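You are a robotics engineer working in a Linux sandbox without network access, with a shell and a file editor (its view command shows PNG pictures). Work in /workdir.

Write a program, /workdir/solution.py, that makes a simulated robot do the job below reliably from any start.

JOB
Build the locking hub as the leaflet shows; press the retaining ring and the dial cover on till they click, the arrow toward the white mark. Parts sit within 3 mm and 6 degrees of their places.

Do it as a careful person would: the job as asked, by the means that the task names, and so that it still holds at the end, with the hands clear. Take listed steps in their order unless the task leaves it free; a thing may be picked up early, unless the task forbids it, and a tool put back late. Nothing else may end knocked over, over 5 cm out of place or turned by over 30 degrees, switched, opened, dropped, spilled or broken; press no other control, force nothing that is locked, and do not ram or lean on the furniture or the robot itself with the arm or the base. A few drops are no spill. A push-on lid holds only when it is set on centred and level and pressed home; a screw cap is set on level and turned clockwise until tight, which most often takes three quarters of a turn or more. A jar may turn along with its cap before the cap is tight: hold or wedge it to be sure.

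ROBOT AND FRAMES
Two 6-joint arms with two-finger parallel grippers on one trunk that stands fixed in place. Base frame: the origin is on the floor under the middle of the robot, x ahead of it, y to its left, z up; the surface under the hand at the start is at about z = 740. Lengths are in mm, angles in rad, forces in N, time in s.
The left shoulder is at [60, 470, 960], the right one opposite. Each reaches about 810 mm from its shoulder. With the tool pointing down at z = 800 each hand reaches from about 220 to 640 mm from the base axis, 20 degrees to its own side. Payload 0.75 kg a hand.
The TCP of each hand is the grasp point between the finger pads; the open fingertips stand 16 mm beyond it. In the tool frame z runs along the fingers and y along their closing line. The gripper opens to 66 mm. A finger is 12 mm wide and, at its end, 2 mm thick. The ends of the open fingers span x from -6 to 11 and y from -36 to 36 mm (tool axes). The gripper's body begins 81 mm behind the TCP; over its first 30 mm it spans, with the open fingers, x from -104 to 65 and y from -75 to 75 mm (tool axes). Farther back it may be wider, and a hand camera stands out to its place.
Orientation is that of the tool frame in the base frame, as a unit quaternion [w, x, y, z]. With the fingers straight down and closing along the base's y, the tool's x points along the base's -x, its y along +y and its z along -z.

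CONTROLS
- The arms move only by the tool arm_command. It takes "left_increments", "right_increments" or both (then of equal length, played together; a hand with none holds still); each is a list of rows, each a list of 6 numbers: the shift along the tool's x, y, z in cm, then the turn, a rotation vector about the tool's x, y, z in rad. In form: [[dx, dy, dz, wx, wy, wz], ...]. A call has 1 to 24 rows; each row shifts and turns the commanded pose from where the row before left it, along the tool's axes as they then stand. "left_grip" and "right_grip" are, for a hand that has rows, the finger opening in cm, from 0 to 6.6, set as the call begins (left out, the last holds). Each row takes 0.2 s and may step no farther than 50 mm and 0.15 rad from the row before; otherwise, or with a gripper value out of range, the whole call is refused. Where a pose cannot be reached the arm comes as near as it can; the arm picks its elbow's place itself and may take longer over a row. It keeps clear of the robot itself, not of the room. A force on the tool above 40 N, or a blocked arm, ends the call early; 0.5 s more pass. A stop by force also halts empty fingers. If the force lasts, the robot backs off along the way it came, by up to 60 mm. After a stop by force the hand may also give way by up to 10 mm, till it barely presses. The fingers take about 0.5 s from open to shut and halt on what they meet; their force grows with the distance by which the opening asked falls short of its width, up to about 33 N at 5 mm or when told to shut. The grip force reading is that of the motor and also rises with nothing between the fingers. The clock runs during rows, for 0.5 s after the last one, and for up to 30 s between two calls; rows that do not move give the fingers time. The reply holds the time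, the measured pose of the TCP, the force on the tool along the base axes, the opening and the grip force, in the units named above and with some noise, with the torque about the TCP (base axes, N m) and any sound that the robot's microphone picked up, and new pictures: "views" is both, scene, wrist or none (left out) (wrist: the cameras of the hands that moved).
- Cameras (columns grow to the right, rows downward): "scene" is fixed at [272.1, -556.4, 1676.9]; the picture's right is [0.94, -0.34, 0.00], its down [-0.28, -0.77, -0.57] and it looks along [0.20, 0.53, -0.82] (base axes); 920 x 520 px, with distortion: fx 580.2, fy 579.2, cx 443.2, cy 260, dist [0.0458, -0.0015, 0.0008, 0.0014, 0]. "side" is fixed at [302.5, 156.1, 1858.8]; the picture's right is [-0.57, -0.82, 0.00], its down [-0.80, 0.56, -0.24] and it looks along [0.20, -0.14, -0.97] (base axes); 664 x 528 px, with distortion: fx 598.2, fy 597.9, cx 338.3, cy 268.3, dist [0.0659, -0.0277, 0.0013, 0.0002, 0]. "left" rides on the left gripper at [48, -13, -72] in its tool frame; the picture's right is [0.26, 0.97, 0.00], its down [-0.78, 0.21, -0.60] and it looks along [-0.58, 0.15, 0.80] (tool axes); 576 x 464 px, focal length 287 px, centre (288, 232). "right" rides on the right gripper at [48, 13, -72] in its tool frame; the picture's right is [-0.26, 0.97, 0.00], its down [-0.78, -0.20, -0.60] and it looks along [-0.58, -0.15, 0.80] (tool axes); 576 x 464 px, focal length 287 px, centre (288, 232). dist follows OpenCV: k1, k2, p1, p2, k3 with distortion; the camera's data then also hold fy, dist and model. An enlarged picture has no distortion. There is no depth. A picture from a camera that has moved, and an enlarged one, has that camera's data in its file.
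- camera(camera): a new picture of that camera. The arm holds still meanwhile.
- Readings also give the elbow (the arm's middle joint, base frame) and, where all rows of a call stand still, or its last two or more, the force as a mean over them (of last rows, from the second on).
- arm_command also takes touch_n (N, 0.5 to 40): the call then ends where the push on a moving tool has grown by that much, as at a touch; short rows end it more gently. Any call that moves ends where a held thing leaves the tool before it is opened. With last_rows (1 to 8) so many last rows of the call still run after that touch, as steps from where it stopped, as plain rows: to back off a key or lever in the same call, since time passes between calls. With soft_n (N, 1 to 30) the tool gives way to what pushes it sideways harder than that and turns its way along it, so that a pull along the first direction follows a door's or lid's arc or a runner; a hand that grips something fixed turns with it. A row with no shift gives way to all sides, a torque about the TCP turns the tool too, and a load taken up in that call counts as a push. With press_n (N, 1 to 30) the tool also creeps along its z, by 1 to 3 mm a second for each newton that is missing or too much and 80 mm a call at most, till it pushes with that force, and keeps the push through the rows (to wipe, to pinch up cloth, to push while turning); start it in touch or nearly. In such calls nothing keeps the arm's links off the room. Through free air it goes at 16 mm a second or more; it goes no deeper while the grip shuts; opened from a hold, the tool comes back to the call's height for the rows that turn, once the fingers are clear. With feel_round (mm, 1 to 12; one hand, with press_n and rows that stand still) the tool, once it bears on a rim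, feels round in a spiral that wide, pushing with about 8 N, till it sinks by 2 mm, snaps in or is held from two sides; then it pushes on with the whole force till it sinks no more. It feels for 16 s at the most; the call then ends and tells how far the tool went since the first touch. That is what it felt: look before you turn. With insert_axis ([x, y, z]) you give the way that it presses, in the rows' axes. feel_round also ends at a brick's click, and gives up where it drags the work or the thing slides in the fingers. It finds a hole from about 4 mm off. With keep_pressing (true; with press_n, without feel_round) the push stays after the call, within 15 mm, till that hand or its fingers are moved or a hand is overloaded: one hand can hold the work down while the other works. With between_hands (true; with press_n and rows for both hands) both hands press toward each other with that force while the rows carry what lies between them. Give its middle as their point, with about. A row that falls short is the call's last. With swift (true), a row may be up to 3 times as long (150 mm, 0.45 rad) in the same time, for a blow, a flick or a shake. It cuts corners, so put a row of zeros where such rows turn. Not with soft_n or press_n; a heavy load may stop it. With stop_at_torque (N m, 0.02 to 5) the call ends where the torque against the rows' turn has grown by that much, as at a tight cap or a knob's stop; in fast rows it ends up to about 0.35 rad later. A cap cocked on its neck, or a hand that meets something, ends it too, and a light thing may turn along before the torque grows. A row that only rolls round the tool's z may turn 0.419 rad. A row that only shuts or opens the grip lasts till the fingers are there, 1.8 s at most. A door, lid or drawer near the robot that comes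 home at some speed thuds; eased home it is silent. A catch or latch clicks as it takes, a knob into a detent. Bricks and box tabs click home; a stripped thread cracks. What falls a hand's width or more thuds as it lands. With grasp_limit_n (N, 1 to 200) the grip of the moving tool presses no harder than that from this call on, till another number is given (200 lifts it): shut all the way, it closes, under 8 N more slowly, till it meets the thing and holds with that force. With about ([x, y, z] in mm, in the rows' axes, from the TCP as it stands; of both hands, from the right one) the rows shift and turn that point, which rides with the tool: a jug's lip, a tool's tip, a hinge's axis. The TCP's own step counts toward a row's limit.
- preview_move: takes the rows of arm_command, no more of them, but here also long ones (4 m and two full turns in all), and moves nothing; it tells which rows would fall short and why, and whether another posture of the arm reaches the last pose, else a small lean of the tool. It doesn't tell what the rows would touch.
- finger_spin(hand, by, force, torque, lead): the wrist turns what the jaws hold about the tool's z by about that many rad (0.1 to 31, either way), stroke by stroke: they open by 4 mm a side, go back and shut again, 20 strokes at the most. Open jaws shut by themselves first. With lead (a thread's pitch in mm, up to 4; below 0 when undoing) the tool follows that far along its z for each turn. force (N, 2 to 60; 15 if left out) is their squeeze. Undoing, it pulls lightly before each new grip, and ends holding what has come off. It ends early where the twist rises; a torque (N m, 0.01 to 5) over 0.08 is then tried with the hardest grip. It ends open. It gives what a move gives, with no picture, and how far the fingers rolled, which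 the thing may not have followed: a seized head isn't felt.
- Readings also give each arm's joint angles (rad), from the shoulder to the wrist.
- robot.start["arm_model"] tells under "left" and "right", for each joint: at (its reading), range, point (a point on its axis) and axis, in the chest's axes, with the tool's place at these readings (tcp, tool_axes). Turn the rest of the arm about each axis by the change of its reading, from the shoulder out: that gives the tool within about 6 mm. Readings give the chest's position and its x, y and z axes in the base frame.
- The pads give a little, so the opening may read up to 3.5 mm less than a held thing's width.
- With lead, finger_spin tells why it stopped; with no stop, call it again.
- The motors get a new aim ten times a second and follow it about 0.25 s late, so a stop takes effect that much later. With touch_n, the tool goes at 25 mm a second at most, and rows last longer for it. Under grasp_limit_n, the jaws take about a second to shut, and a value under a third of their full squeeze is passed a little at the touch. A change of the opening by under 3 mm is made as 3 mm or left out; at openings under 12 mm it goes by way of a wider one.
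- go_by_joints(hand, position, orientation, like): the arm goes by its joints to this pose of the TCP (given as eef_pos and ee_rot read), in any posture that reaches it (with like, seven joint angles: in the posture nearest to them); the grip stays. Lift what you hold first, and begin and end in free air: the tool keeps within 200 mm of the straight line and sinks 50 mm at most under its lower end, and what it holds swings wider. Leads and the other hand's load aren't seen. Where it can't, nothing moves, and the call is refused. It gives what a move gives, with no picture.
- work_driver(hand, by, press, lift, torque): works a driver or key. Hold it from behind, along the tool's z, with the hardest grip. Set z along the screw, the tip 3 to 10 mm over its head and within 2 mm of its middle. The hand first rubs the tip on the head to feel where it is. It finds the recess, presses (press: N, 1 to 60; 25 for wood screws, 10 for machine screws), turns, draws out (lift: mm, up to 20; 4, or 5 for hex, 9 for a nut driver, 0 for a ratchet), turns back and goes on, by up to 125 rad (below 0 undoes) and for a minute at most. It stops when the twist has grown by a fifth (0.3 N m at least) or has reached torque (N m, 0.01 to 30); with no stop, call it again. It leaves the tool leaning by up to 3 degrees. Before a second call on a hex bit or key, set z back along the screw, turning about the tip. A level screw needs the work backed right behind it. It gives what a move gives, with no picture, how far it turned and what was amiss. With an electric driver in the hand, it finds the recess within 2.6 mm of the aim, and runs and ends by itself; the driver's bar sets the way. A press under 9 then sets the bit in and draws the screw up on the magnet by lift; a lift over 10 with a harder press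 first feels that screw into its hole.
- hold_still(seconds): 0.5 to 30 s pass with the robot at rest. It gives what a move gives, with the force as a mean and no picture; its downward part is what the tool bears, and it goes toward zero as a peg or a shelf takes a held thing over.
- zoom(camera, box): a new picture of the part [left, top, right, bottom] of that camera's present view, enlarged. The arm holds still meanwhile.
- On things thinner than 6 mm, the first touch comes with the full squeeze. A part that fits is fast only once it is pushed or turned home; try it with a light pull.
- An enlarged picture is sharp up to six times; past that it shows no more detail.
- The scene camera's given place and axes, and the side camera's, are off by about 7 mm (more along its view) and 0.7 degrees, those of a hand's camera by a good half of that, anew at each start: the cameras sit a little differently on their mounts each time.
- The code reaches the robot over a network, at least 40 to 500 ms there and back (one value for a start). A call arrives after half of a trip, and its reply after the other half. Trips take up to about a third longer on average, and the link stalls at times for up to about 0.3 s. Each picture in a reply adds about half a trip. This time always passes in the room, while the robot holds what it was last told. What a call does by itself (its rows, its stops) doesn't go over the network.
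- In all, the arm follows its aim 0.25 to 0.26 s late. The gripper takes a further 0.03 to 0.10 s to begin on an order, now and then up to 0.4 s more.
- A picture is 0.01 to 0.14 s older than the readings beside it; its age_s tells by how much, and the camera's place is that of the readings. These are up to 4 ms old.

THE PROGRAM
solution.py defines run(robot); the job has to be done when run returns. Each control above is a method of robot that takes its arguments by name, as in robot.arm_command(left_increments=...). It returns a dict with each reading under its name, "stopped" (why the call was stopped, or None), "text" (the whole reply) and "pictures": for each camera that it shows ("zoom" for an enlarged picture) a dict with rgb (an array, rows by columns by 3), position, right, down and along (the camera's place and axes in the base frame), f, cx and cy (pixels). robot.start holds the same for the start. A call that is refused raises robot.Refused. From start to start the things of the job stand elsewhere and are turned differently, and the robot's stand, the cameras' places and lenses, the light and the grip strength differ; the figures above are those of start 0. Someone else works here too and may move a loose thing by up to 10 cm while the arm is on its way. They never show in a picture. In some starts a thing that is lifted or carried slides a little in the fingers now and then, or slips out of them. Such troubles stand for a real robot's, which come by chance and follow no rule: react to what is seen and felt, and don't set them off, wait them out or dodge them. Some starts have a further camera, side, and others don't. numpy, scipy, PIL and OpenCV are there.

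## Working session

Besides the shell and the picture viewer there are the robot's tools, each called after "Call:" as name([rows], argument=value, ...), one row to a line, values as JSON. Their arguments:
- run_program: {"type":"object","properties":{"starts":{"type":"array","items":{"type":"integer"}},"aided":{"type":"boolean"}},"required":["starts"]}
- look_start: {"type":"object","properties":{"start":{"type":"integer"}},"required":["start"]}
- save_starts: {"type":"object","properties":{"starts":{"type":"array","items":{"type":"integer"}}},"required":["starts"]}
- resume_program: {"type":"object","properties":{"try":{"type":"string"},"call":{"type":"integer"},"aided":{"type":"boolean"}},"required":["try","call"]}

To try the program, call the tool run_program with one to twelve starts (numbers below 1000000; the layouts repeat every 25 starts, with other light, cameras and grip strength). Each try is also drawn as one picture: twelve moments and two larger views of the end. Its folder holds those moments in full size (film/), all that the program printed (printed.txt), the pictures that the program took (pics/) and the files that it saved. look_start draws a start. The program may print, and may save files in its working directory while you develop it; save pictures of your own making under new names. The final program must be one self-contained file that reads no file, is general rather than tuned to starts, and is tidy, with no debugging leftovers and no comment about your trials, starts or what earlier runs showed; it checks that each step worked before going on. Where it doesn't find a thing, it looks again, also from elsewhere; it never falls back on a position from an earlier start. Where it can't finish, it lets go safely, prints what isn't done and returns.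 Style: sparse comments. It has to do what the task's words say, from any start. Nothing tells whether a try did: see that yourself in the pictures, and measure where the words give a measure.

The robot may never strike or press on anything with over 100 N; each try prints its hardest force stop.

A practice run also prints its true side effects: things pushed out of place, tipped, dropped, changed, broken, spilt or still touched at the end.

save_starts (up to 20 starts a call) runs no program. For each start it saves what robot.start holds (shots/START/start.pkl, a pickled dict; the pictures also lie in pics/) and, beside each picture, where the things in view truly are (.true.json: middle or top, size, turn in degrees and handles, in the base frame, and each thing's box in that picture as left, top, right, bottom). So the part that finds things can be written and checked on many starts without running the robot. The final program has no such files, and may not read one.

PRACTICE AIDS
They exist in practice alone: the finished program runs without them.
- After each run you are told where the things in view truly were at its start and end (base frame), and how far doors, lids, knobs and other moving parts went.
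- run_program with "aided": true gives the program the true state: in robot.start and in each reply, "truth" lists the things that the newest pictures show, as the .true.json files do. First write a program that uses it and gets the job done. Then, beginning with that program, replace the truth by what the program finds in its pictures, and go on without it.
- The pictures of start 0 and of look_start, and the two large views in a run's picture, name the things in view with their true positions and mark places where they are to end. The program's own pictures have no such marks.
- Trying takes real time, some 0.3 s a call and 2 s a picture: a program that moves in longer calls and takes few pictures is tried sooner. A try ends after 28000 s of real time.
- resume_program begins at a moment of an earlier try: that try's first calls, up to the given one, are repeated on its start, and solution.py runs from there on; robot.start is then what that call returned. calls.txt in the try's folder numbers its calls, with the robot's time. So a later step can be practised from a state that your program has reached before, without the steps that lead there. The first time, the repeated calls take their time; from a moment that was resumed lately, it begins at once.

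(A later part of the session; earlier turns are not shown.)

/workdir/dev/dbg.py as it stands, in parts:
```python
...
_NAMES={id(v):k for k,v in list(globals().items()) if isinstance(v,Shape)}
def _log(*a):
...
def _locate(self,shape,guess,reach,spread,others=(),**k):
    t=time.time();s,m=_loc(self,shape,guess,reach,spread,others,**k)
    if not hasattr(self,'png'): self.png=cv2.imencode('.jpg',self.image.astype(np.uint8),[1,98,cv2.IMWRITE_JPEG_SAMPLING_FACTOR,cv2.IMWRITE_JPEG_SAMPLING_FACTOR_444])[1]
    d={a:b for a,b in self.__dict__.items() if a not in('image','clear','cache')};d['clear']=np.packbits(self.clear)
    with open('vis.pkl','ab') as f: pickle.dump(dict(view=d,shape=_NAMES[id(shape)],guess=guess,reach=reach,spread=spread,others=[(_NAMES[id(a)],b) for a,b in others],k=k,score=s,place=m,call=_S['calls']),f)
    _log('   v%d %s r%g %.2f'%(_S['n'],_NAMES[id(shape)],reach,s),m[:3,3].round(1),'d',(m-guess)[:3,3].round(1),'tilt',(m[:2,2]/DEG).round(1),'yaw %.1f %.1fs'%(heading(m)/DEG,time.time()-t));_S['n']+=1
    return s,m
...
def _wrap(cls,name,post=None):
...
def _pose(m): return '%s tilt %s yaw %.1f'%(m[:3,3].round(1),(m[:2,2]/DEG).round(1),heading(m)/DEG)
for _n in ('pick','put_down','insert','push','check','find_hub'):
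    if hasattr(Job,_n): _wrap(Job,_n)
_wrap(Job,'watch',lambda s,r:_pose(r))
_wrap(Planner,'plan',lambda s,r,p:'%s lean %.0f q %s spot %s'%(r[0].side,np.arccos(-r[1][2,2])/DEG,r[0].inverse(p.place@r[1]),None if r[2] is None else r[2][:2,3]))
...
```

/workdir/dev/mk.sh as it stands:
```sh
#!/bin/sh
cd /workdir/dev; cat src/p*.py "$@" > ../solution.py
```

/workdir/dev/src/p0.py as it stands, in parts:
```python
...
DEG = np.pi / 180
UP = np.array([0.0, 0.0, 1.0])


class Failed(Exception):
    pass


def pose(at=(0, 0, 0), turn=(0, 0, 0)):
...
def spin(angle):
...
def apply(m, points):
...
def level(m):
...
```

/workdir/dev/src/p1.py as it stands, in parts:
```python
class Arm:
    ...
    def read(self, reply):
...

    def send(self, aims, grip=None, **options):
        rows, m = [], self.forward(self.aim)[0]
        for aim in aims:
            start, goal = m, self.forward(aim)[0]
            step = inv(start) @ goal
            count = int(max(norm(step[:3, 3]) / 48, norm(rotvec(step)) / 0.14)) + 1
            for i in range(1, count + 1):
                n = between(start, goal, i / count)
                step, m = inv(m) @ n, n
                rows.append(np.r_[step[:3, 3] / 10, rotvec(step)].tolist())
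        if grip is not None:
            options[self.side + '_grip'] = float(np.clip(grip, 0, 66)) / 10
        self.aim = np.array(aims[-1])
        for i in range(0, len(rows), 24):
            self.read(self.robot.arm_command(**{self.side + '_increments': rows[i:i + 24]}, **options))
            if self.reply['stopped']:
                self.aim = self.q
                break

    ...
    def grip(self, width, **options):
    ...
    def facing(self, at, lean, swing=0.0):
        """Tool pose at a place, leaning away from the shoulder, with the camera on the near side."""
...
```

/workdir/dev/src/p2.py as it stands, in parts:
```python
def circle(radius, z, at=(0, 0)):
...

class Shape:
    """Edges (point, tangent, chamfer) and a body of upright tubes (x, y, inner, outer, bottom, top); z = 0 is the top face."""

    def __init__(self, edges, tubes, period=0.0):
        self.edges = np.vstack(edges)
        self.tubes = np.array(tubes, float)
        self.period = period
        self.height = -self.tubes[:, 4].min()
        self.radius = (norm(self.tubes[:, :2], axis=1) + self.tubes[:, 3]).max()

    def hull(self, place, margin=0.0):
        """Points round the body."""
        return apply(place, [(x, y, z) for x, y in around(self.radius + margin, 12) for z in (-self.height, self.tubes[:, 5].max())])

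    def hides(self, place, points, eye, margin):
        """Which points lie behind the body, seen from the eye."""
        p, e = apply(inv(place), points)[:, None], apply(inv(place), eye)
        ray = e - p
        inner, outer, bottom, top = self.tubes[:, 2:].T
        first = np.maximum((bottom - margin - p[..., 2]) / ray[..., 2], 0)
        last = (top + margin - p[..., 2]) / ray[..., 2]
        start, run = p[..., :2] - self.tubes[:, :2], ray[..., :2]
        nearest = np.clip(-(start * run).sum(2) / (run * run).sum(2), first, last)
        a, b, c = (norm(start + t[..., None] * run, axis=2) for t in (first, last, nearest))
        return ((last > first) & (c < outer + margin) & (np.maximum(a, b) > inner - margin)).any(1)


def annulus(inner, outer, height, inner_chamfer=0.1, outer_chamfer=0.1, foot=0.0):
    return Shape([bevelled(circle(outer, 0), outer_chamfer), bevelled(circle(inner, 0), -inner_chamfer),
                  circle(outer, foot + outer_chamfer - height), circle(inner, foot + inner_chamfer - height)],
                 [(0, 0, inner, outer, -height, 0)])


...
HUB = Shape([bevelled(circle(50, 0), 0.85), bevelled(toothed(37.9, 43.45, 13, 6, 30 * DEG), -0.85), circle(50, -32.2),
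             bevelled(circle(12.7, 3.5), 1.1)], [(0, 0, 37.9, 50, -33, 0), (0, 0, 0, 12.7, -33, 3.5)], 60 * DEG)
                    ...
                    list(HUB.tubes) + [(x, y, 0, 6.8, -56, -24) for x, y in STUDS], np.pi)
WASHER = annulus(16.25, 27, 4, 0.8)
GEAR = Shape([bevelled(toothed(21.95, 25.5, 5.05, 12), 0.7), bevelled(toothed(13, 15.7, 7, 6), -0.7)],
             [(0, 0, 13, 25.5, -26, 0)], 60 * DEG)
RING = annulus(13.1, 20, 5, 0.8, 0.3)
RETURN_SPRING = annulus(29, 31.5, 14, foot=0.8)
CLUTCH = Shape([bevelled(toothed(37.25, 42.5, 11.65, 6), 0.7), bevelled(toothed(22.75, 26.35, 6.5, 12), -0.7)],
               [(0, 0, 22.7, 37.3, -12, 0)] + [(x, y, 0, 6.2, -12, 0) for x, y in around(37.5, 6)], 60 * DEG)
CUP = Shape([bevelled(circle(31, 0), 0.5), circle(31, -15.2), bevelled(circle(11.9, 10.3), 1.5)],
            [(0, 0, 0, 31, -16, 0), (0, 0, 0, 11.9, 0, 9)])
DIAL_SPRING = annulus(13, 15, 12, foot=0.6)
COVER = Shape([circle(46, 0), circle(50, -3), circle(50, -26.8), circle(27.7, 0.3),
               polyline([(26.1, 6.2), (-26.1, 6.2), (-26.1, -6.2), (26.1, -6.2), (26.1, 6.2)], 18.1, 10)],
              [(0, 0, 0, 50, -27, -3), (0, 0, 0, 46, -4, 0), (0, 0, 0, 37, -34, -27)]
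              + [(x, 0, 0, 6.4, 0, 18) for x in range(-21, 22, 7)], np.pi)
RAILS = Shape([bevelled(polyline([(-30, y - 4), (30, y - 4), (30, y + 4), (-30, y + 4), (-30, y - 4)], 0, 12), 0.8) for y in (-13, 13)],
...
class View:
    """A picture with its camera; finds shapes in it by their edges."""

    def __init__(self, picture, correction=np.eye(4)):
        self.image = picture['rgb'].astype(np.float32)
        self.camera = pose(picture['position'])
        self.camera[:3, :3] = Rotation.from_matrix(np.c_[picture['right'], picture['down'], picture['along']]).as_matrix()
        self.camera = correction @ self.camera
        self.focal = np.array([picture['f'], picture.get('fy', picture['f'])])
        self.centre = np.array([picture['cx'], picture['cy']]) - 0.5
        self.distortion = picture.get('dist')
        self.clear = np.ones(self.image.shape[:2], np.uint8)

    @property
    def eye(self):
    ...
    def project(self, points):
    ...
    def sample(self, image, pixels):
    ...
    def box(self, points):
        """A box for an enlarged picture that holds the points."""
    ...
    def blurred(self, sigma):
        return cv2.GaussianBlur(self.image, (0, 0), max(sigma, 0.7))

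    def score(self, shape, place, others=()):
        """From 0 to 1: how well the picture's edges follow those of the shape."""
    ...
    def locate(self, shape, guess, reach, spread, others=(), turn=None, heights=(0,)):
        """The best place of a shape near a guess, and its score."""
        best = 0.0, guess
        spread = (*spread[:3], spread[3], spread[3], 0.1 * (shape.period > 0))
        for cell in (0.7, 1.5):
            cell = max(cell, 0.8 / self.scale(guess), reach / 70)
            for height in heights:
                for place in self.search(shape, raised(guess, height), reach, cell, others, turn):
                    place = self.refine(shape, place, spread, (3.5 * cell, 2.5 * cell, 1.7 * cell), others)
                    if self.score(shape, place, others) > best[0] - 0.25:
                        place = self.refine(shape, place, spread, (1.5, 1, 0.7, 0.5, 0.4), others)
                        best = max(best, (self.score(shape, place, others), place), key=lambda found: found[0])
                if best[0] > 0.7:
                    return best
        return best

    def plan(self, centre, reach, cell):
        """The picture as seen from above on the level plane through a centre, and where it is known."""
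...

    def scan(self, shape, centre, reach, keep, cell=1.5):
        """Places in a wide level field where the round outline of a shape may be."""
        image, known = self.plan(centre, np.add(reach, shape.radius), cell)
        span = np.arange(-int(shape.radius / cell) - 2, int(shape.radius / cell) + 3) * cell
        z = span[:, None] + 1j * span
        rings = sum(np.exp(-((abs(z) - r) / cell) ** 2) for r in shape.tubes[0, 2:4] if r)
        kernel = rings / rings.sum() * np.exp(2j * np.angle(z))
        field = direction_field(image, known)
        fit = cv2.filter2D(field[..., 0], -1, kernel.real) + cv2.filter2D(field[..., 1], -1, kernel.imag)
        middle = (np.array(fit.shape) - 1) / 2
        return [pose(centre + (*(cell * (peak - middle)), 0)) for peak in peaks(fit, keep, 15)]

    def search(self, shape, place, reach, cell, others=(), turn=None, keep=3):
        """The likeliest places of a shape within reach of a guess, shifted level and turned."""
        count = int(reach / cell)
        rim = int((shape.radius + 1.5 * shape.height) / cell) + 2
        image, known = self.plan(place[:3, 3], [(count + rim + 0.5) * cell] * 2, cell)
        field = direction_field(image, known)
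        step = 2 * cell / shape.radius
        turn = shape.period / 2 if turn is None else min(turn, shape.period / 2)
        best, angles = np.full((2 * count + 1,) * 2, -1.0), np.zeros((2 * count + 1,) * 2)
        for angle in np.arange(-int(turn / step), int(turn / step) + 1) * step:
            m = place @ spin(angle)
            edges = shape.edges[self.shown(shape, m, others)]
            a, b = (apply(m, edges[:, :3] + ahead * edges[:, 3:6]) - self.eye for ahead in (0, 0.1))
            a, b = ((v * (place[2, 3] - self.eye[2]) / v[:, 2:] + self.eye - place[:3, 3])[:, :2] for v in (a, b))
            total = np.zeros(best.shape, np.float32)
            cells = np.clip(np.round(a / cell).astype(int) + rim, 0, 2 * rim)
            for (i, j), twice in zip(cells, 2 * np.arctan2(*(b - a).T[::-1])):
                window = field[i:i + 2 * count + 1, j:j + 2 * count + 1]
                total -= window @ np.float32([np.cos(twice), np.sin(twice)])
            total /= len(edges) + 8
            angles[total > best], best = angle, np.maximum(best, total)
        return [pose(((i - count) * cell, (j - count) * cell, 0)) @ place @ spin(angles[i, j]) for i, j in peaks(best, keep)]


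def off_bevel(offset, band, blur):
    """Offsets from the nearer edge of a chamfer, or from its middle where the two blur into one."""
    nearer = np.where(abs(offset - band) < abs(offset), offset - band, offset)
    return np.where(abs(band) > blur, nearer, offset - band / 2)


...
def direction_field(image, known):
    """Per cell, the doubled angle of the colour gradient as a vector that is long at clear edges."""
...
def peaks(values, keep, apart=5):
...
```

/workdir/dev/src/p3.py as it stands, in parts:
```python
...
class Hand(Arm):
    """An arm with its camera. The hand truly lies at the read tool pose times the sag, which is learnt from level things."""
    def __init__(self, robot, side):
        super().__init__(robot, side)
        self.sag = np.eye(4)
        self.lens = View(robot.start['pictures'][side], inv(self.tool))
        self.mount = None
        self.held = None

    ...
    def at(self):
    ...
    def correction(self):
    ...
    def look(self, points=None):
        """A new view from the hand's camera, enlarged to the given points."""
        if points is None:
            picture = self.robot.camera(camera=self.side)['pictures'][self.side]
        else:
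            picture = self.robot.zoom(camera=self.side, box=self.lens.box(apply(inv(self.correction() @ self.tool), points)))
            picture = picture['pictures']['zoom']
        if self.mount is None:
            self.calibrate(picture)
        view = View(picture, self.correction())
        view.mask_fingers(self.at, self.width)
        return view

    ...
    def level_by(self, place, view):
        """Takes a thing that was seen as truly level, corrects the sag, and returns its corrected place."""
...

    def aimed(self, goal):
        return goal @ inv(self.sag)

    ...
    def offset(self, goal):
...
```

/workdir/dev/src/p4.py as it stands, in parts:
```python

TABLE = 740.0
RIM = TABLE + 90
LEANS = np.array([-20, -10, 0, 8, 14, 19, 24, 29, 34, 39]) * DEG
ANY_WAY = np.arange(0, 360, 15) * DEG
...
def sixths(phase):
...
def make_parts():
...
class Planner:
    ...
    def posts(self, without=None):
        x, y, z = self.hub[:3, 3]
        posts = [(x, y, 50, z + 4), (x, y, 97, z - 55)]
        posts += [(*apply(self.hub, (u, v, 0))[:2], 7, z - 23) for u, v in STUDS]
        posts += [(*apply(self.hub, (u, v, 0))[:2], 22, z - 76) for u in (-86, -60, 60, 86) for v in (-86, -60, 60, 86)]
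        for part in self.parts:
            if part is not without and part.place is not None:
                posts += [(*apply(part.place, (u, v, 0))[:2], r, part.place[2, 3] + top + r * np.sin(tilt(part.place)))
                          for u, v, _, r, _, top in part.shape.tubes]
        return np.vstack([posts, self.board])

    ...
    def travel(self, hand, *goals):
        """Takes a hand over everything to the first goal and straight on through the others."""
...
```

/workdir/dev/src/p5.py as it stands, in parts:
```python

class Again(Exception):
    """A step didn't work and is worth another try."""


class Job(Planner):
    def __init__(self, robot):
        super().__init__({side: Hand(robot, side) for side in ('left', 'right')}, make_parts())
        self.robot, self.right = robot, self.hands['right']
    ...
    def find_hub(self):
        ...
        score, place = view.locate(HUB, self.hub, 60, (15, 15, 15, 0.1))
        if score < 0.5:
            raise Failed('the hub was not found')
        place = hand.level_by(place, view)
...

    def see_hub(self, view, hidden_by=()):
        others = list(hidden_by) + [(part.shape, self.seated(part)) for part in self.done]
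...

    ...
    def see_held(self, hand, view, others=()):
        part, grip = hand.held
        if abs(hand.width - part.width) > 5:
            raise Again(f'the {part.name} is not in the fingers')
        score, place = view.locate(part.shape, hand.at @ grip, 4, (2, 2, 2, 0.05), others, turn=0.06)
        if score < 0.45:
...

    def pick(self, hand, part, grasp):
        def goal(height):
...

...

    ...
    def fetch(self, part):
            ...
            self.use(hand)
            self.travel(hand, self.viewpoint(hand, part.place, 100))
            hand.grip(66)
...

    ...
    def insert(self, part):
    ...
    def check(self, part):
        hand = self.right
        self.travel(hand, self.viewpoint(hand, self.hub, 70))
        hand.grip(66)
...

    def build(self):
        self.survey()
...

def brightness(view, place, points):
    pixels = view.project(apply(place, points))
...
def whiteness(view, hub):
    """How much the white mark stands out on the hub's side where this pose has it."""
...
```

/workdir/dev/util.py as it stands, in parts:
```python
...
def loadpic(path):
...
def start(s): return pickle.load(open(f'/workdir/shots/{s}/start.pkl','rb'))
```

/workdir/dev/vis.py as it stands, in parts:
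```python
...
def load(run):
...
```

```bash
cd /workdir/dev; cat > ed.py <<'EOF'
def sub(f,a,b):
    s=open(f).read();assert s.count(a)==1,(f,a,s.count(a));open(f,'w').write(s.replace(a,b))
def cut(f,a,b,new=''):
    s=open(f).read();assert s.count(a)==1,(f,a,s.count(a));i=s.index(a);j=s.index(b,i+1) if b else len(s);open(f,'w').write(s[:i]+new+s[j:])
EOF
python3 - <<'EOF'
from ed import *
f='src/p2.py'
sub(f,"def __init__(self, edges, tubes, period=0.0):","def __init__(self, edges, tubes, period=0.0, tint=GREY):")
sub(f,"        self.period = period\n","        self.period, self.tint = period, np.array(tint)\n")
sub(f,"class Shape:",'''# Colours beside that of the table: log(red / green) and log(blue / green), and how much these vary.
GREY = (-0.12, 0.2), (0.07, 0.09)
BRASS = (0.03, -0.15), (0.25, 0.45)
GREEN = (-0.6, -0.24), (0.25, 0.2)
YELLOW = (0, -0.75), (0.12, 0.3)
RED = (1, 0.15), (0.4, 0.25)


class Shape:''')
sub(f,"def annulus(inner, outer, height, inner_chamfer","def annulus(inner, outer, height, tint, inner_chamfer")
sub(f,"[(0, 0, inner, outer, -height, 0)])","[(0, 0, inner, outer, -height, 0)], tint=tint)")
sub(f,"27, 4, 0.8)","27, 4, BRASS, 0.8)");sub(f,"20, 5, 0.8, 0.3)","20, 5, BRASS, 0.8, 0.3)")
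sub(f,"31.5, 14, foot","31.5, 14, GREEN, foot");sub(f,"15, 12, foot","15, 12, YELLOW, foot")
sub(f,"for x in range(-21, 22, 7)], np.pi)","for x in range(-21, 22, 7)], np.pi, RED)")
sub(f,"correction=np.eye(4)):","correction=np.eye(4), table=None):")
sub(f,"        self.clear = np.ones(self.image.shape[:2], np.uint8)\n","""        self.clear = np.ones(self.image.shape[:2], np.uint8)
        self.table, self.cache = table, {}
""")
sub(f,"        return cv2.GaussianBlur(self.image, (0, 0), max(sigma, 0.7))\n","""        octaves = round(3 * np.log2(max(sigma, 0.7) / 0.7)) / 3
        if octaves not in self.cache:
            self.cache[octaves] = cv2.GaussianBlur(self.image, (0, 0), 0.7 * 2 ** octaves)
        return self.cache[octaves]

    def likeness(self, shape, colours):
        return np.exp(-(((chroma(colours) - self.table - shape.tint[0]) / shape.tint[1]) ** 2).sum(-1) / 2)

    def has_colour(self, shape, place):
        pixels = self.project(apply(place, circle(shape.tubes[0, 2:4].mean(), 0)[:, :3]))
        return self.likeness(shape, self.sample(self.blurred(0.7), pixels)).mean() > 0.12
""")
cut(f,"    def scan(","    def search(",'''    def scan(self, shape, centre, reach, cell=1.5):
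        """Places in a wide level field that have the round outline and the colour of a shape, the likeliest first."""
        image, known = self.plan(centre, np.add(reach, shape.radius), cell)
        span = np.arange(-int(shape.radius / cell) - 2, int(shape.radius / cell) + 3) * cell
        z = span[:, None] + 1j * span
        walls = shape.tubes[0, 2:4]
        outline, face = (sum(np.exp(-((abs(z) - r) / cell) ** 2) for r in radii if r) for radii in (walls, [walls.mean()]))
        outline = outline / outline.sum() * np.exp(2j * np.angle(z))
        field = direction_field(image, known)
        fit = cv2.filter2D(field[..., 0], -1, outline.real) + cv2.filter2D(field[..., 1], -1, outline.imag)
        fit *= cv2.filter2D(cv2.dilate(self.likeness(shape, image) * known, np.ones((3, 3))), -1, face / face.sum())
        middle = (np.array(fit.shape) - 1) / 2
        return [(fit[peak],pose(centre + (*(cell * (peak - middle)), 0))) for peak in peaks(fit, 6, 21) if fit[peak] > 0.02]

''')
sub(f,"def off_bevel(",'''def chroma(colours):
    logs = np.log(colours + 8)
    return logs[..., ::2] - logs[..., 1:2]


def off_bevel(''')
sub(f,"if self.score(shape, place, others) > best[0] - 0.25:","if self.score(shape, place, others) > max(best[0] - 0.25, 0.15):")
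EOF
cat > t6.py <<'EOF'
from lib import *
R=pickle.load(open('R.pkl','rb'));P={p.name:p for p in make_parts()};O={n:[] for n in P};t0=time.time()
for s,cam,k,n,sc,m,col,tab,scale,tl in R:
    F=sorted(glob.glob(f'/workdir/runs/022_start{s}/pics/*zoom.png'));v=View(loadpic(F[6*(cam=='side')+k]),table=chroma(tab));p=P[n]
    x,y=[(x,y) for x in(370,630) for y in(-440,-100,240)][k]
    C=v.scan(p.shape,np.array([x,y,TABLE+p.shape.height+(20 if p.shape in(WASHER,RING) else 0)]),(150,190))
    d=[norm(v.project(c[:3,3])-v.project(m[:3,3]))/v.scale(m) for f,c in C];i=[i for i,x in enumerate(d) if x<10]
    O[n].append('%s%d:%.2f'%('' if v.has_colour(p.shape,m) else '!',i[0],C[i[0]][0]) if i else 'X(%d%s %.2f)'%(s,cam[1],sc))
for n in O: print(n,*O[n])
print(time.time()-t0)
EOF
python3 t6.py
```

```text
thrust washer 0:0.60 0:0.81 0:0.55 0:0.47 0:0.38 0:0.77 0:0.54 0:0.82 0:0.50 0:0.82 0:0.48 0:0.82 0:0.47 0:0.33 0:0.67 0:0.54 0:0.46 0:0.24 0:0.54 0:0.71 0:0.42 0:0.79 X(18c 0.22) 0:0.58
drive gear 2:0.15 2:0.20 0:0.25 0:0.34 5:0.13 0:0.18 0:0.22 2:0.15 1:0.25 1:0.25 X(5c 0.09) 4:0.15 0:0.28 2:0.26 0:0.29 1:0.24 0:0.22 1:0.26 0:0.23 1:0.18 0:0.24 1:0.22 2:0.14 1:0.16
retaining ring 0:0.76 0:0.65 0:0.74 0:0.67 0:0.65 0:0.74 0:0.74 0:0.62 0:0.66 0:0.47 0:0.71 0:0.71 0:0.70 0:0.49 0:0.82 0:0.56 0:0.35 0:0.67 0:0.72 0:0.54 0:0.70 0:0.55 0:0.27 0:0.57
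return spring 0:0.78 0:0.55 0:0.52 0:0.61 0:0.67 0:0.68 0:0.63 0:0.66 0:0.37 0:0.58 0:0.69 0:0.71 0:0.75 0:0.67 0:0.64 0:0.68 0:0.73 0:0.56 0:0.40 0:0.78 0:0.65 0:0.70 0:0.72 0:0.78
clutch ring 0:0.27 0:0.30 1:0.27 1:0.27 5:0.14 0:0.33 0:0.28 0:0.22 0:0.28 0:0.25 0:0.29 0:0.31 2:0.21 1:0.26 1:0.26 0:0.35 0:0.30 0:0.34 0:0.30 0:0.34 1:0.20 0:0.26 0:0.28 0:0.35
cam cup 0:0.82 0:0.71 0:0.78 0:0.75 1:0.22 0:0.73 0:0.71 0:0.73 0:0.75 0:0.84 0:0.44 0:0.80 0:0.83 0:0.45 2:0.21 0:0.81 0:0.85 0:0.81 0:0.68 0:0.81 0:0.75 0:0.81 0:0.81 0:0.84
dial spring 0:0.76 0:0.76 0:0.75 0:0.80 0:0.64 0:0.78 0:0.79 0:0.73 0:0.74 0:0.12 0:0.15 0:0.74 0:0.74 0:0.76 0:0.71 0:0.74 0:0.12 0:0.66 0:0.74 0:0.74 0:0.78 0:0.66 0:0.77
dial cover 0:0.53 0:0.62 0:0.45 0:0.57 0:0.39 0:0.53 0:0.35 0:0.58 0:0.43 0:0.51 0:0.51 0:0.40 0:0.44 0:0.61 0:0.39 0:0.59 0:0.52 0:0.60 0:0.44 0:0.55 0:0.40 0:0.57 0:0.42 0:0.61
10.557263851165771
```

```bash
cd /workdir/dev; python3 - <<'EOF'
from ed import *
f='src/p2.py'
sub(f,"[(fit[peak],pose(centre + (*(cell * (peak - middle)), 0))) for peak in peaks(fit, 6, 21) if fit[peak] > 0.02]","[(fit[peak], pose(centre + (*(cell * (peak - middle)), 0))) for peak in peaks(fit, 8, 21) if fit[peak] > 0.04]")
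sub(f,"def off_bevel(",'''def table_colour(picture):
    image, known = View(picture).plan(np.array([500, -100, TABLE]), (220, 480), 5)
    return chroma(np.median(image[known], axis=0))


def off_bevel(''')
sub('src/p4.py',"TABLE = 740.0\nRIM = TABLE + 90\n","")
sub('src/p0.py',"UP = np.array([0.0, 0.0, 1.0])\n","UP = np.array([0.0, 0.0, 1.0])\nTABLE = 740.0\n")
sub('src/p0.py',"class Failed(Exception):\n    pass\n",'''class Again(Exception):
    """A step didn't work and is worth another try."""


class Failed(Exception):
    """The job can't be finished."""
''')
f='src/p3.py'
sub(f,"        self.mount = None\n","        self.table = table_colour(robot.start['pictures'][side])\n        self.mount = None\n")
sub(f,"View(picture, self.correction())","View(picture, self.correction(), self.table)")
sub(f,"    def aimed(",'''    def send(self, aims, grip=None, **options):
        super().send(aims, grip, **options)
        if self.held and self.width < self.held[0].width - 7:
            part = self.forget()
            raise Again(f'the {part.name} is not in the fingers')

    def forget(self):
        """Notes where the held part is left."""
        (part, grip), self.held = self.held, None
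        part.place = self.at @ grip
        return part

    def aimed(''')
f='src/p4.py'
sub(f,"        x, y, z = self.hub[:3, 3]\n","        if self.hub is None:\n            return np.array([(500, 0, 900, TABLE + 110)])\n        x, y, z = self.hub[:3, 3]\n")
f='src/p5.py'
cut(f,"class Again","    def see_hub(",'''
FIELDS = [(x, y) for x in (370, 630) for y in (-440, -100, 240)]
EASIEST_FIRST = (COVER, RETURN_SPRING, DIAL_SPRING, WASHER, RING, CUP, CLUTCH, GEAR)


class Scout(Planner):
    """Finds the hub and the parts."""

    def __init__(self, robot):
        super().__init__({side: Hand(robot, side) for side in ('left', 'right')}, make_parts())
        self.robot, self.right = robot, self.hands['right']
        self.done = []
        self.camera_errors = {}

    def park(self, hand, aside=-0.1):
        home = hand.facing(hand.shoulder + (230, aside * hand.shoulder[1], 30), 0)
        if norm(hand.offset(home)) > 40:
            self.travel(hand, home)

    def use(self, hand):
        for other in self.hands.values():
            if other is not hand:
                self.park(other)

    def viewpoint(self, hand, at, distance):
        """A pose from which the hand's camera looks down on a point."""
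        lean = np.interp(norm(at[:2] - hand.shoulder[:2]), (400, 750), (-5 * DEG, 25 * DEG))
        return hand.facing(at, lean) @ pose((8, 0, -distance))

    def outlooks(self):
        """Ever more views of the table, each with the field that it covers: from the fixed cameras, then from the hands."""
        cameras = [name for name in ('side', 'scene') if name in self.robot.start['pictures']]
        for aside in (-0.1, 0.35):
            for hand in self.hands.values():
                self.park(hand, aside)
            for name in cameras:
                picture = self.robot.start['pictures'][name]
                boxes = [View(picture).box([(x + u, y + v, z) for u in (-170, 170) for v in (-210, 210) for z in (TABLE, TABLE + 50)])
                         for x, y in FIELDS]
                pictures = [self.robot.zoom(camera=name, box=box)['pictures']['zoom'] for box in boxes]
                error = pose(self.camera_errors.get(name, (0, 0, 0)))
                yield name, [(View(zoom, error, table_colour(picture)), field) for zoom, field in zip(pictures, FIELDS)]
        for y in range(-520, 400, 150):
            hand = self.hands['left' if y > 0 else 'right']
            self.use(hand)
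            for x in (330, 480, 630):
                self.travel(hand, self.viewpoint(hand, np.array([x, y, TABLE]), 190))
                hand.grip(66)
                yield None, [(hand.look(), (x + 60, y))]

    def spot(self, shape, height, views, taken=()):
        """The place of a shape in some views, if it shows there."""
        leads = [(fit, view, guess) for view, field in views for fit, guess in view.scan(shape, np.r_[field, height], (150, 190))
                 if all(norm(guess[:2, 3] - place[:2, 3]) > radius for place, radius in taken)]
        best = 0.5, None
        for _, view, guess in sorted(leads, key=lambda lead: -lead[0])[:5]:
            score, place = view.locate(shape, guess, 10, (5, 5, 3, 0.12))
            if score > best[0] and view.has_colour(shape, place):
                best = score, place
            if best[0] > 0.68:
                break
        return best[1]

    def survey(self):
        """Looks for all that has no known place."""
        for camera, views in self.outlooks():
            if self.hub is None or camera and camera not in self.camera_errors:
                self.anchor(camera, views)
            if self.hub is None:
                continue
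            for part in sorted(self.parts, key=lambda part: EASIEST_FIRST.index(part.shape)):
                if part.place is None:
                    taken = [(self.hub, 75)] + [(other.place, other.shape.radius) for other in self.parts if other.place is not None]
                    part.place = self.spot(part.shape, TABLE + part.shape.height + (12 if part.shape.height < 6 else 3), views, taken)
            if camera:
                self.map_board(views)
            if all(part.place is not None for part in self.parts):
                return
        if self.hub is None:
            raise Failed('the hub was not found')

    def anchor(self, camera, views):
        """Finds the hub, and by it the error of a fixed camera."""
        seen = self.spot(HUB, TABLE + 90, views)
        if seen is not None and self.hub is None:
            self.measure_hub(seen)
        if seen is not None and self.hub is not None and camera:
            self.camera_errors[camera] = (*(self.hub - seen)[:2, 3], 0)
            for view, _ in views:
                view.camera = pose(self.camera_errors[camera]) @ view.camera

    def map_board(self, views):
        for view, field in views:
            image, known = view.plan(np.r_[field, TABLE + 10], (150, 180), 15)
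            red, blue = np.moveaxis(chroma(image) - view.table, -1, 0)
            cells = np.argwhere(known & (red < -0.3) & (blue > 0.5) & (image[..., 2] > 60))
            self.board = np.vstack([self.board] + [(*(field + 15 * (cell - (10, 12))), 11, TABLE + 10) for cell in cells])

    def measure_hub(self, guess):
        hand = self.right
        self.use(hand)
        self.travel(hand, self.viewpoint(hand, guess[:3, 3], 110))
        view = hand.look()
        score, place = view.locate(HUB, level(guess), 60, (15, 15, 15, 0.1), heights=(0, 8, -8))
        if score > 0.55:
            place = hand.level_by(place, view)
            self.hub = max((place @ spin(turn) for turn in sixths(0)), key=lambda m: whiteness(view, m))

''')
sub(f,"    def pick(self, hand","""
class Job(Scout):
    def pick(self, hand""")
sub(f,"""        if score < 0.5:
            raise Again(f'the {part.name} is not where it was')""","""        if score < 0.55 or reach >= 20 and not view.has_colour(part.shape, place):
            part.place = None
            raise Again(f'the {part.name} is not where it was')""")
sub(f,"""        if abs(hand.width - part.width) > 5:
            raise Again(f'the {part.name} is not in the fingers')
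""","")
sub(f,"""        part, grip = hand.held
        part.place, hand.held = hand.at @ grip, None
""","        hand.forget()\n")
sub(f,"self.viewpoint(hand, part.place, 100)","self.viewpoint(hand, part.place[:3, 3], 100)")
sub(f,"self.viewpoint(hand, self.hub, 70)","self.viewpoint(hand, self.hub[:3, 3], 70)")
cut(f,"    def build(self)","def brightness",'''    def fit(self, part):
        for _ in range(4):
            try:
                if part.place is None:
                    self.survey()
                if part.place is None:
                    raise Failed(f'the {part.name} was not found')
                self.fetch(part)
                return self.insert(part)
            except Again as trouble:
                print(trouble)
                if any(hand.held for hand in self.hands.values()):
                    raise
                part.place = None
        raise Failed(f'the {part.name} could not be fitted')

    def build(self):
        self.survey()
        for part in self.parts:
            self.fit(part)
            self.done.append(part)
        self.park(self.right)


''')
sub('dbg.py',"'check','find_hub')","'check','survey','fit')")
sub('dbg.py',"_wrap(Job,'watch'","""def _surv(s,r):
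    T=s.robot.truth;return 'hub %s board %d '%(s.hub[:3,3].round(),len(s.board))+' '.join('%s %s'%(p.name.split()[0],None if p.place is None else (p.place[:2,3]-(T[p.name]['centre'][:2] if p.name in T else 0)).round()) for p in s.parts)
_wrap(Job,'survey',_surv)
_spot=Scout.spot
def _sp(s,*a):
    _S['mute']=[];r=_spot(s,*a);m=_S.pop('mute');_S.setdefault('sp',[]).append('%s %s'%(_NAMES[id(a[0])],'/'.join(m)))
    return r
Scout.spot=_sp
_mb=Scout.map_board
def _mbb(s,v): _mb(s,v);_log('  spot',_S['n'],*_S.pop('sp',[]))
Scout.map_board=_mbb
_wrap(Job,'watch'""")
sub('dbg.py',"    _log('   v%d %s","    if 'mute' in _S: _S['mute'].append('%.2f'%s);_S['n']+=1;return s,m\n    _log('   v%d %s")
EOF
./mk.sh dbg.py
```

```text
(no output)
```

Call:
run_program(starts=[0], aided=true)

```text
start 0: the program ran to its end; ended at 513 s after 391 calls; force stops 1, the hardest at 42 N; side effects: none; picture: runs/023_start0/film.png
truly, at the start (base frame, mm): thrust washer middle [539.0, 275.0, 762.0], turned -65.0 degrees; drive gear middle [576.0, 364.0, 759.0], turned -170.0 degrees; return spring middle [374.0, -4.0, 747.0], turned -129.0 degrees; dial spring middle [412.0, -87.0, 746.0], turned -127.0 degrees; clutch ring middle [498.0, -266.0, 746.0], turned 100.0 degrees; cam cup middle [380.0, -301.0, 753.0], turned -125.0 degrees; retaining ring middle [577.0, 193.0, 762.0], turned -65.0 degrees; dial cover middle [651.0, -325.0, 766.0], turned -162.0 degrees
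truly, at the end (base frame, mm): thrust washer middle [560.0, -50.0, 797.0], turned -151.0 degrees; drive gear middle [560.0, -50.0, 812.0], turned 150.0 degrees; return spring middle [376.0, 50.0, 747.0], turned -128.0 degrees; dial spring middle [412.0, -87.0, 746.0], turned -127.0 degrees; clutch ring middle [498.0, -266.0, 746.0], turned 100.0 degrees; cam cup middle [380.0, -301.0, 753.0], turned -125.0 degrees; retaining ring middle [560.0, -50.0, 828.0], turned -148.0 degrees; dial cover middle [651.0, -325.0, 766.0], turned -162.0 degrees; parts board middle [608.0, 257.0, 750.0], turned -65.0 degrees
thrust washer seat 0.7733866 [ -1.15  -0.8  -30.5 ] 0.6415771847259721
drive gear seat 0.8777501 [ 1.15  0.93 -1.  ] 0.08527069489437274
retaining ring seat 0.871462 [-0.3  -0.18  2.03] 0.7391894638085228
solution.py:688: RuntimeWarning: invalid value encountered in arccos
  + forearm ** 2 + (roll / 1.5) ** 2 + (np.arccos(-goal[2, 2]) / 0.45) ** 2)
the return spring is not in the fingers
the return spring is not in the fingers
the return spring is not where it was
the return spring is not in the fingers
104, in run
    Job(robot).build()
    ~~~~~~~~~~~~~~~~^^
  File "solution.py", line 1080, in build
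    self.fit(part)
    ~~~~~~~~^^^^^^
  File "solution.py", line 1126, in g
    c=_S['calls'];r=f(self,*a,**k)
                    ~^^^^^^^^^^^^^
  File "solution.py", line 1075, in fit
    raise Failed(f'the {part.name} could not be fitted')
<run_path>.Failed: the return spring could not be fitted
```

```bash
cd /workdir; f=$(ls -d runs/* | tail -1)/log.txt; head -8 $f | cut -c1-220; grep -n insert $f; sed -n '/insert/,$p' $f | cut -c1-200 | head -120
```

```text
0 survey
  13 calibrate (0) [-1.12 -0.32  3.39]
   v1 HUB r60 0.85 [561.  -47.6 827.5] d [ 4.8  2.6 -6.9] tilt [-1.  -0.1] yaw -0.0 0.3s
  spot 15 HUB 0.88 COVER 0.77 RETURN_SPRING 0.84 DIAL_SPRING 0.82 WASHER 0.94 RING 0.94 CUP 0.90 CLUTCH 0.18/0.80 GEAR 0.15/0.00/0.00/0.66/0.00
  13 survey (13) hub [559. -48. 827.] board 133 thrust [-1.  4.] drive [-4.  8.] retaining [-0.  3.] return [-1. -0.] clutch [-0.  1.] cam [ 0. -1.] dial [-0. -1.] dial [1. 3.]
13 fit thrust washer
  13 plan (0) left lean 0 q [-0.45 -0.63  1.24  0.21  0.86  0.73] spot [340. 120.]
  17 grip (1) 66 -> 66.0
47:66 insert thrust washer
106:145 insert drive gear
199:258 insert retaining ring
66 insert thrust washer
      T thrust washer [557.0, -49.0, 861.0] -151.0 3
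      T thrust washer [556.0, -49.0, 861.0] -151.0 3
   v27 WASHER r4 0.86 [555.7 -46.5 862.3] d [-0.5 -0.4 -3.1] tilt [-1.3 -1.5] yaw -45.0 0.1s
   v28 STUDDED_HUB r12 0.91 [559.3 -47.4 827.7] d [0.1 0.4 0.8] tilt [-0.3  0.2] yaw -179.7 0.2s
  68 watch (1) [ 3.4 -0.8 34.6] tilt [1.  1.7] yaw 134.6
      T thrust washer [560.0, -50.0, 852.0] -150.0 1
  73 descend True 0.2,-0.2,11 2.2,0.7,8 2.5,1.0,8 0.9,0.1,2 -0.0,-0.1,1
      T thrust washer [560.0, -50.0, 841.0] -150.0 1
   v29 WASHER r4 0.76 [559.1 -47.3 843.1] d [ 0.3 -0.1 -0.2] tilt [1.1 0.1] yaw -44.8 0.1s
   v30 STUDDED_HUB r12 0.87 [559.3 -47.3 827.6] d [ 0.3 -0.1 -0. ] tilt [-0.   0.2] yaw -179.7 0.2s
  74 watch (1) [ 0.2  0.1 15.4] tilt [-1.1  0.1] yaw 134.9
  83 descend True 0.1,-0.1,18 0.3,-0.2,18 1.3,0.3,16 0.4,-1.1,11 -0.4,-0.5,9 -0.9,-0.5,5 1.4,0.9,4 0.9,0.8,2 0.6,-0.0,1 0.3,-0.3,-2
      T thrust washer [560.0, -50.0, 821.0] -150.0 1
   v31 WASHER r4 0.76 [559.2 -47.2 822.5] d [-0.   0.2 -0.1] tilt [ 0.5 -0.7] yaw -44.9 0.1s
   v32 STUDDED_HUB r12 0.88 [559.2 -47.  827.5] d [-0.2  0.1 -0.1] tilt [ 0.1 -0. ] yaw -179.7 0.2s
  84 watch (1) [ 0.   0.1 -5. ] tilt [-0.4  0.6] yaw 134.8
      T thrust washer [560.0, -50.0, 797.0] -151.0 0
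  85 grip (1) 58 -> 57.9
86 check thrust washer
  88 grip (1) 66 -> 65.8
   v33 STUDDED_HUB r12 0.83 [559.6 -47.2 827.7] d [ 0.4 -0.1  0.2] tilt [-0.  -0.1] yaw -179.8 0.2s
   v34 WASHER r5 0.77 [560.7 -46.4 797.2] d [ 1.2  0.8 -1.5] tilt [-0.5 -0.4] yaw -179.8 0.0s
89 fit drive gear
  89 plan (0) left lean 0 q [-0.12 -0.63  1.22 -0.25  0.86  0.12] spot [340. 120.]
  93 grip (1) 66 -> 66.0
   v35 GEAR r50 0.83 [577.3 368.1 774.4] d [ 5.5 -3.6  1. ] tilt [-9.1 14.5] yaw 12.4 0.2s
  94 plan (0) left lean 10 q [-0.14 -0.56  1.06 -0.19  1.04  0.54] spot [340. 120.]
94 pick left drive gear 
  96 grip (1) 66 -> 66.0
   v36 GEAR r12 0.88 [577.  366.5 774.2] d [-0.3 -1.6 -0.2] tilt [-9.2 15.3] yaw 12.4 0.1s
  100 descend True -0.3,-1.1,8 -1.3,0.9,3 -1.9,1.0,-0
   v37 GEAR r5 0.87 [576.4 367.4 774.1] d [-0.6  0.9 -0.1] tilt [-9.2 15. ] yaw 12.6 0.1s
  109 descend True -1.3,0.1,18 2.2,-0.1,16 1.5,-0.1,14 -0.5,0.5,11 -0.6,0.5,9 -1.3,0.2,7 0.2,-0.5,4 0.7,-0.7,1 1.8,-0.7,0
   v38 GEAR r4 0.86 [575.7 367.8 773.8] d [-0.7  0.3 -0.3] tilt [-9.1 15. ] yaw 12.8 0.1s
  111 grip (1) 0 -> 50.4
      T drive gear [576.0, 366.0, 787.0] -170.0 15
   v39 GEAR r4 0.86 [575.1 369.  801.7] d [ 0.2 -0.1  0.2] tilt [-8.9 14.7] yaw 12.9 0.1s
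113 put_down left 
      T drive gear [344.0, 124.0, 761.0] -168.0 2
  118 descend False 2.2,1.8,32 1.4,0.0,28 1.3,0.0,26 0.4,-0.1,24 0.4,-0.2,24(F7)
      T drive gear [342.0, 123.0, 753.0] -168.0 1
      T drive gear [342.0, 122.0, 753.0] -168.0 0
  119 grip (1) 66 -> 66.0
  120 plan (0) right lean 24 q [ 1.07 -0.29  0.59  0.25  0.92 -0.62] spot None
  124 grip (1) 66 -> 65.8
   v40 GEAR r50 0.83 [340.  125.  767.3] d [-0.5  5.1 -2.9] tilt [ 0.1 -0.2] yaw 12.1 0.3s
  125 plan (0) right lean 24 q [ 1.08 -0.27  0.56  0.22  0.91 -0.55] spot None
125 pick right drive gear 
  127 grip (1) 66 -> 65.8
   v41 GEAR r12 0.85 [340.2 124.6 766.4] d [ 0.1 -0.1 -0.8] tilt [-0.2  0.7] yaw 12.1 0.1s
  132 descend True -2.0,-1.7,10 -2.0,-1.2,2 -0.2,1.0,3 -0.6,0.1,1
   v42 GEAR r5 0.84 [339.7 125.1 765.9] d [-0.4 -0.2 -0.5] tilt [-0.  -0.1] yaw 12.2 0.1s
  141 descend True -0.2,0.3,19 -0.7,-0.8,14 -0.5,-0.4,15 0.5,-0.2,11 0.4,-0.5,9 0.2,-1.0,5 0.8,0.4,3 1.0,1.1,2 -0.1,1.0,0
   v43 GEAR r4 0.80 [339.6 125.  765.8] d [-0.1  0.  -0.1] tilt [ 0. -0.] yaw 12.2 0.2s
      T drive gear [342.0, 123.0, 753.0] -168.0 0
  143 grip (1) 0 -> 50.4
      T drive gear [338.0, 120.0, 772.0] -168.0 2
   v44 GEAR r4 0.74 [336.2 122.3 784.8] d [0.6 0.4 1.2] tilt [1.  1.4] yaw 12.8 0.1s
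145 insert drive gear
      T drive gear [558.0, -47.0, 879.0] 150.0 1
   v45 GEAR r4 0.78 [556.7 -45.4 892.7] d [-0.3  0.3 -0.1] tilt [ 0.4 -1.2] yaw -30.1 0.1s
   v46 STUDDED_HUB r12 0.91 [559.5 -46.8 827.7] d [-0.   0.4  0.1] tilt [-0.3 -0.3] yaw -179.7 0.2s
  147 watch (1) [ 2.4 -1.8 65. ] tilt [-0.7  1. ] yaw 149.6
      T drive gear [564.0, -50.0, 860.0] 150.0 0
  150 descend True 3.3,-0.7,9 1.9,-0.3,4 -0.5,-1.2,-1
      T drive gear [560.0, -50.0, 850.0] 150.0 1
   v47 GEAR r4 0.77 [558.4 -48.1 863.3] d [-0.2  0.3 -0. ] tilt [ 1.  -0.4] yaw -30.1 0.1s
   v48 STUDDED_HUB r12 0.90 [559.1 -47.1 827.7] d [-0.1  0.1  0. ] tilt [ 0. -0.] yaw -179.7 0.2s
  151 watch (1) [ 0.7  1.  35.6] tilt [-1.   0.3] yaw 149.6
  163 descend False -0.6,-1.0,31 -1.5,-1.1,25 -0.2,-0.6,25 1.0,0.2,25 1.1,0.3,24(F6) -0.0,0.6,20 0.1,0.1,17 0.2,-0.0,14 0.1,0.4,11 0.4,0.6,10 0.1,0.2,8 0.1,0.2,7(F5) 0.2,0.3,6(F13)
      T drive gear [560.0, -50.0, 825.0] 150.0 3
   v49 GEAR r4 0.68 [559.7 -47.  838.5] d [ 0.5 -0.2  0.2] tilt [2.8 1.2] yaw -29.4 0.1s
   v50 STUDDED_HUB r12 0.86 [559.7 -46.8 827.5] d [ 0.6  0.3 -0.2] tilt [0.1 0.1] yaw -179.6 0.2s
  164 watch (1) [-0.   0.1 11. ] tilt [-2.7 -1.1] yaw 150.2
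      T drive gear [560.0, -51.0, 865.0] 150.0 2
      T drive gear [560.0, -52.0, 865.0] 150.0 3
   v51 GEAR r4 0.76 [558.9 -49.2 878.4] d [-0.2 -0.3 -0.2] tilt [2.2 1.2] yaw -29.4 0.1s
   v52 STUDDED_HUB r12 0.91 [559.3 -47.3 827.7] d [-0.4 -0.4  0.2] tilt [-0.1  0. ] yaw -179.8 0.2s
  166 watch (1) [ 0.4  2.  50.7] tilt [-2.3 -1.2] yaw 150.4
      T drive gear [564.0, -50.0, 860.0] 150.0 0
  170 descend True 2.9,-0.6,9 0.7,0.4,6 0.9,0.6,6 -0.4,-0.7,-1
      T drive gear [561.0, -50.0, 850.0] 150.0 0
   v53 GEAR r4 0.79 [558.9 -47.8 863.4] d [ 0.1  0.1 -0.1] tilt [ 0.2 -0.3] yaw -29.8 0.1s
   v54 STUDDED_HUB r12 0.91 [559.2 -47.  827.9] d [-0.1  0.2  0.2] tilt [ 0.  -0.1] yaw -179.6 0.2s
  171 watch (1) [ 0.3  0.7 35.5] tilt [-0.1  0.2] yaw 149.8
  175 descend False -0.3,-0.7,31 0.1,-0.6,30 0.0,0.2,30 -0.1,0.3,30 0.7,1.1,30
      T drive gear [562.0, -48.0, 850.0] 150.0 1
   v55 GEAR r4 0.80 [559.7 -45.6 863.6] d [-0.2  0.4  0.3] tilt [-0.2 -0.9] yaw -29.9 0.1s
   v56 STUDDED_HUB r12 0.91 [558.9 -46.9 828. ] d [-0.2  0.2  0.1] tilt [-0.  0.] yaw -179.6 0.1s
  176 watch (1) [-0.8 -1.3 35.6] tilt [0.2 0.9] yaw 149.6
      T drive gear [561.0, -49.0, 873.0] 150.0 1
   v57 GEAR r4 0.79 [559.  -47.2 886.3] d [ 0.1 -0.4 -0.2] tilt [-0.4 -0.8] yaw -29.9 0.1s
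   v58 STUDDED_HUB r12 0.90 [559.1 -47.2 828. ] d [ 0.2 -0.3 -0. ] tilt [ 0. -0.] yaw -179.6 0.2s
  178 watch (1) [ 0.2  0.  58.3] tilt [0.5 0.8] yaw 149.7
      T drive gear [560.0, -51.0, 860.0] 150.0 0
  183 descend True -0.7,-1.2,9 -0.0,0.4,8 0.1,1.2,6 0.7,1.9,5 0.4,0.7,1
      T drive gear [561.0, -49.0, 852.0] 150.0 0
   v59 GEAR r4 0.78 [559.6 -46.4 865.3] d [-0.   0.1 -0.1] tilt [-0.2  0.1] yaw -29.2 0.1s
   v60 STUDDED_HUB r12 0.91 [559.1 -47.  827.8] d [-0.   0.2 -0.2] tilt [-0.  0.] yaw -179.6 0.1s
  184 watch (1) [-0.5 -0.6 37.5] tilt [ 0.2 -0.1] yaw 150.4
  196 descend True 0.4,0.6,32 0.2,0.4,31 0.2,0.5,29 0.5,0.4,26 0.0,-0.3,23 -0.4,-0.1,21 -1.1,-0.6,15 -0.5,0.0,13 -0.6,-0.2,11 -0.6,0.1,9 -0.7,0.1,6 -0.6,-0.1,3 -0.5,-0.1,-1
      T drive gear [560.0, -50.0, 818.0] 150.0 1
      T drive gear [560.0, -50.0, 817.0] 150.0 1
   v61 GEAR r4 0.79 [558.6 -47.  830.3] d [-0.1  0.2 -1. ] tilt [0.7 1.4] yaw -29.2 0.1s
   v62 STUDDED_HUB r12 0.86 [559.1 -46.8 827.3] d [-0.   0.2 -0.5] tilt [0.1 0.1] yaw -179.5 0.1s
  197 watch (1) [0.5 0.2 3. ] tilt [-0.6 -1.2] yaw 150.3
      T drive gear [560.0, -50.0, 812.0] 150.0 0
  198 grip (1) 55 -> 55.4
199 check drive gear
  201 grip (1) 66 -> 66.0
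   v63 STUDDED_HUB r12 0.87 [559.7 -47.2 827.7] d [ 0.6 -0.4  0.4] tilt [-0.1 -0.1] yaw -179.8 0.2s
   v64 GEAR r5 0.88 [558.4 -48.3 826.7] d [-1.1 -0.9  2. ] tilt [0.1 0. ] yaw -149.5 0.1s
202 fit retaining ring
  202 plan (0) left lean 10 q [-0.49 -0.34  0.65  0.02  1.2  -0.76] spot [340. 120.]
  206 grip (1) 66 -> 66.0
   v65 RING r50 0.86 [580.3 192.6 765.9] d [ 3.8 -3.7  6. ] tilt [-2.2  2. ] yaw 0.5 0.1s
   v66 RAILS r3 0.38 [575.5 197.  760.2] d [-1.5  1.3  0.7] tilt [-0.2  0.1] yaw 30.0 0.3s
  207 plan (0) left lean 8 q [-0.52 -0.38  0.71  0.12  1.15 -0.91] spot [300.  80.]
207 pick left retaining ring 
```

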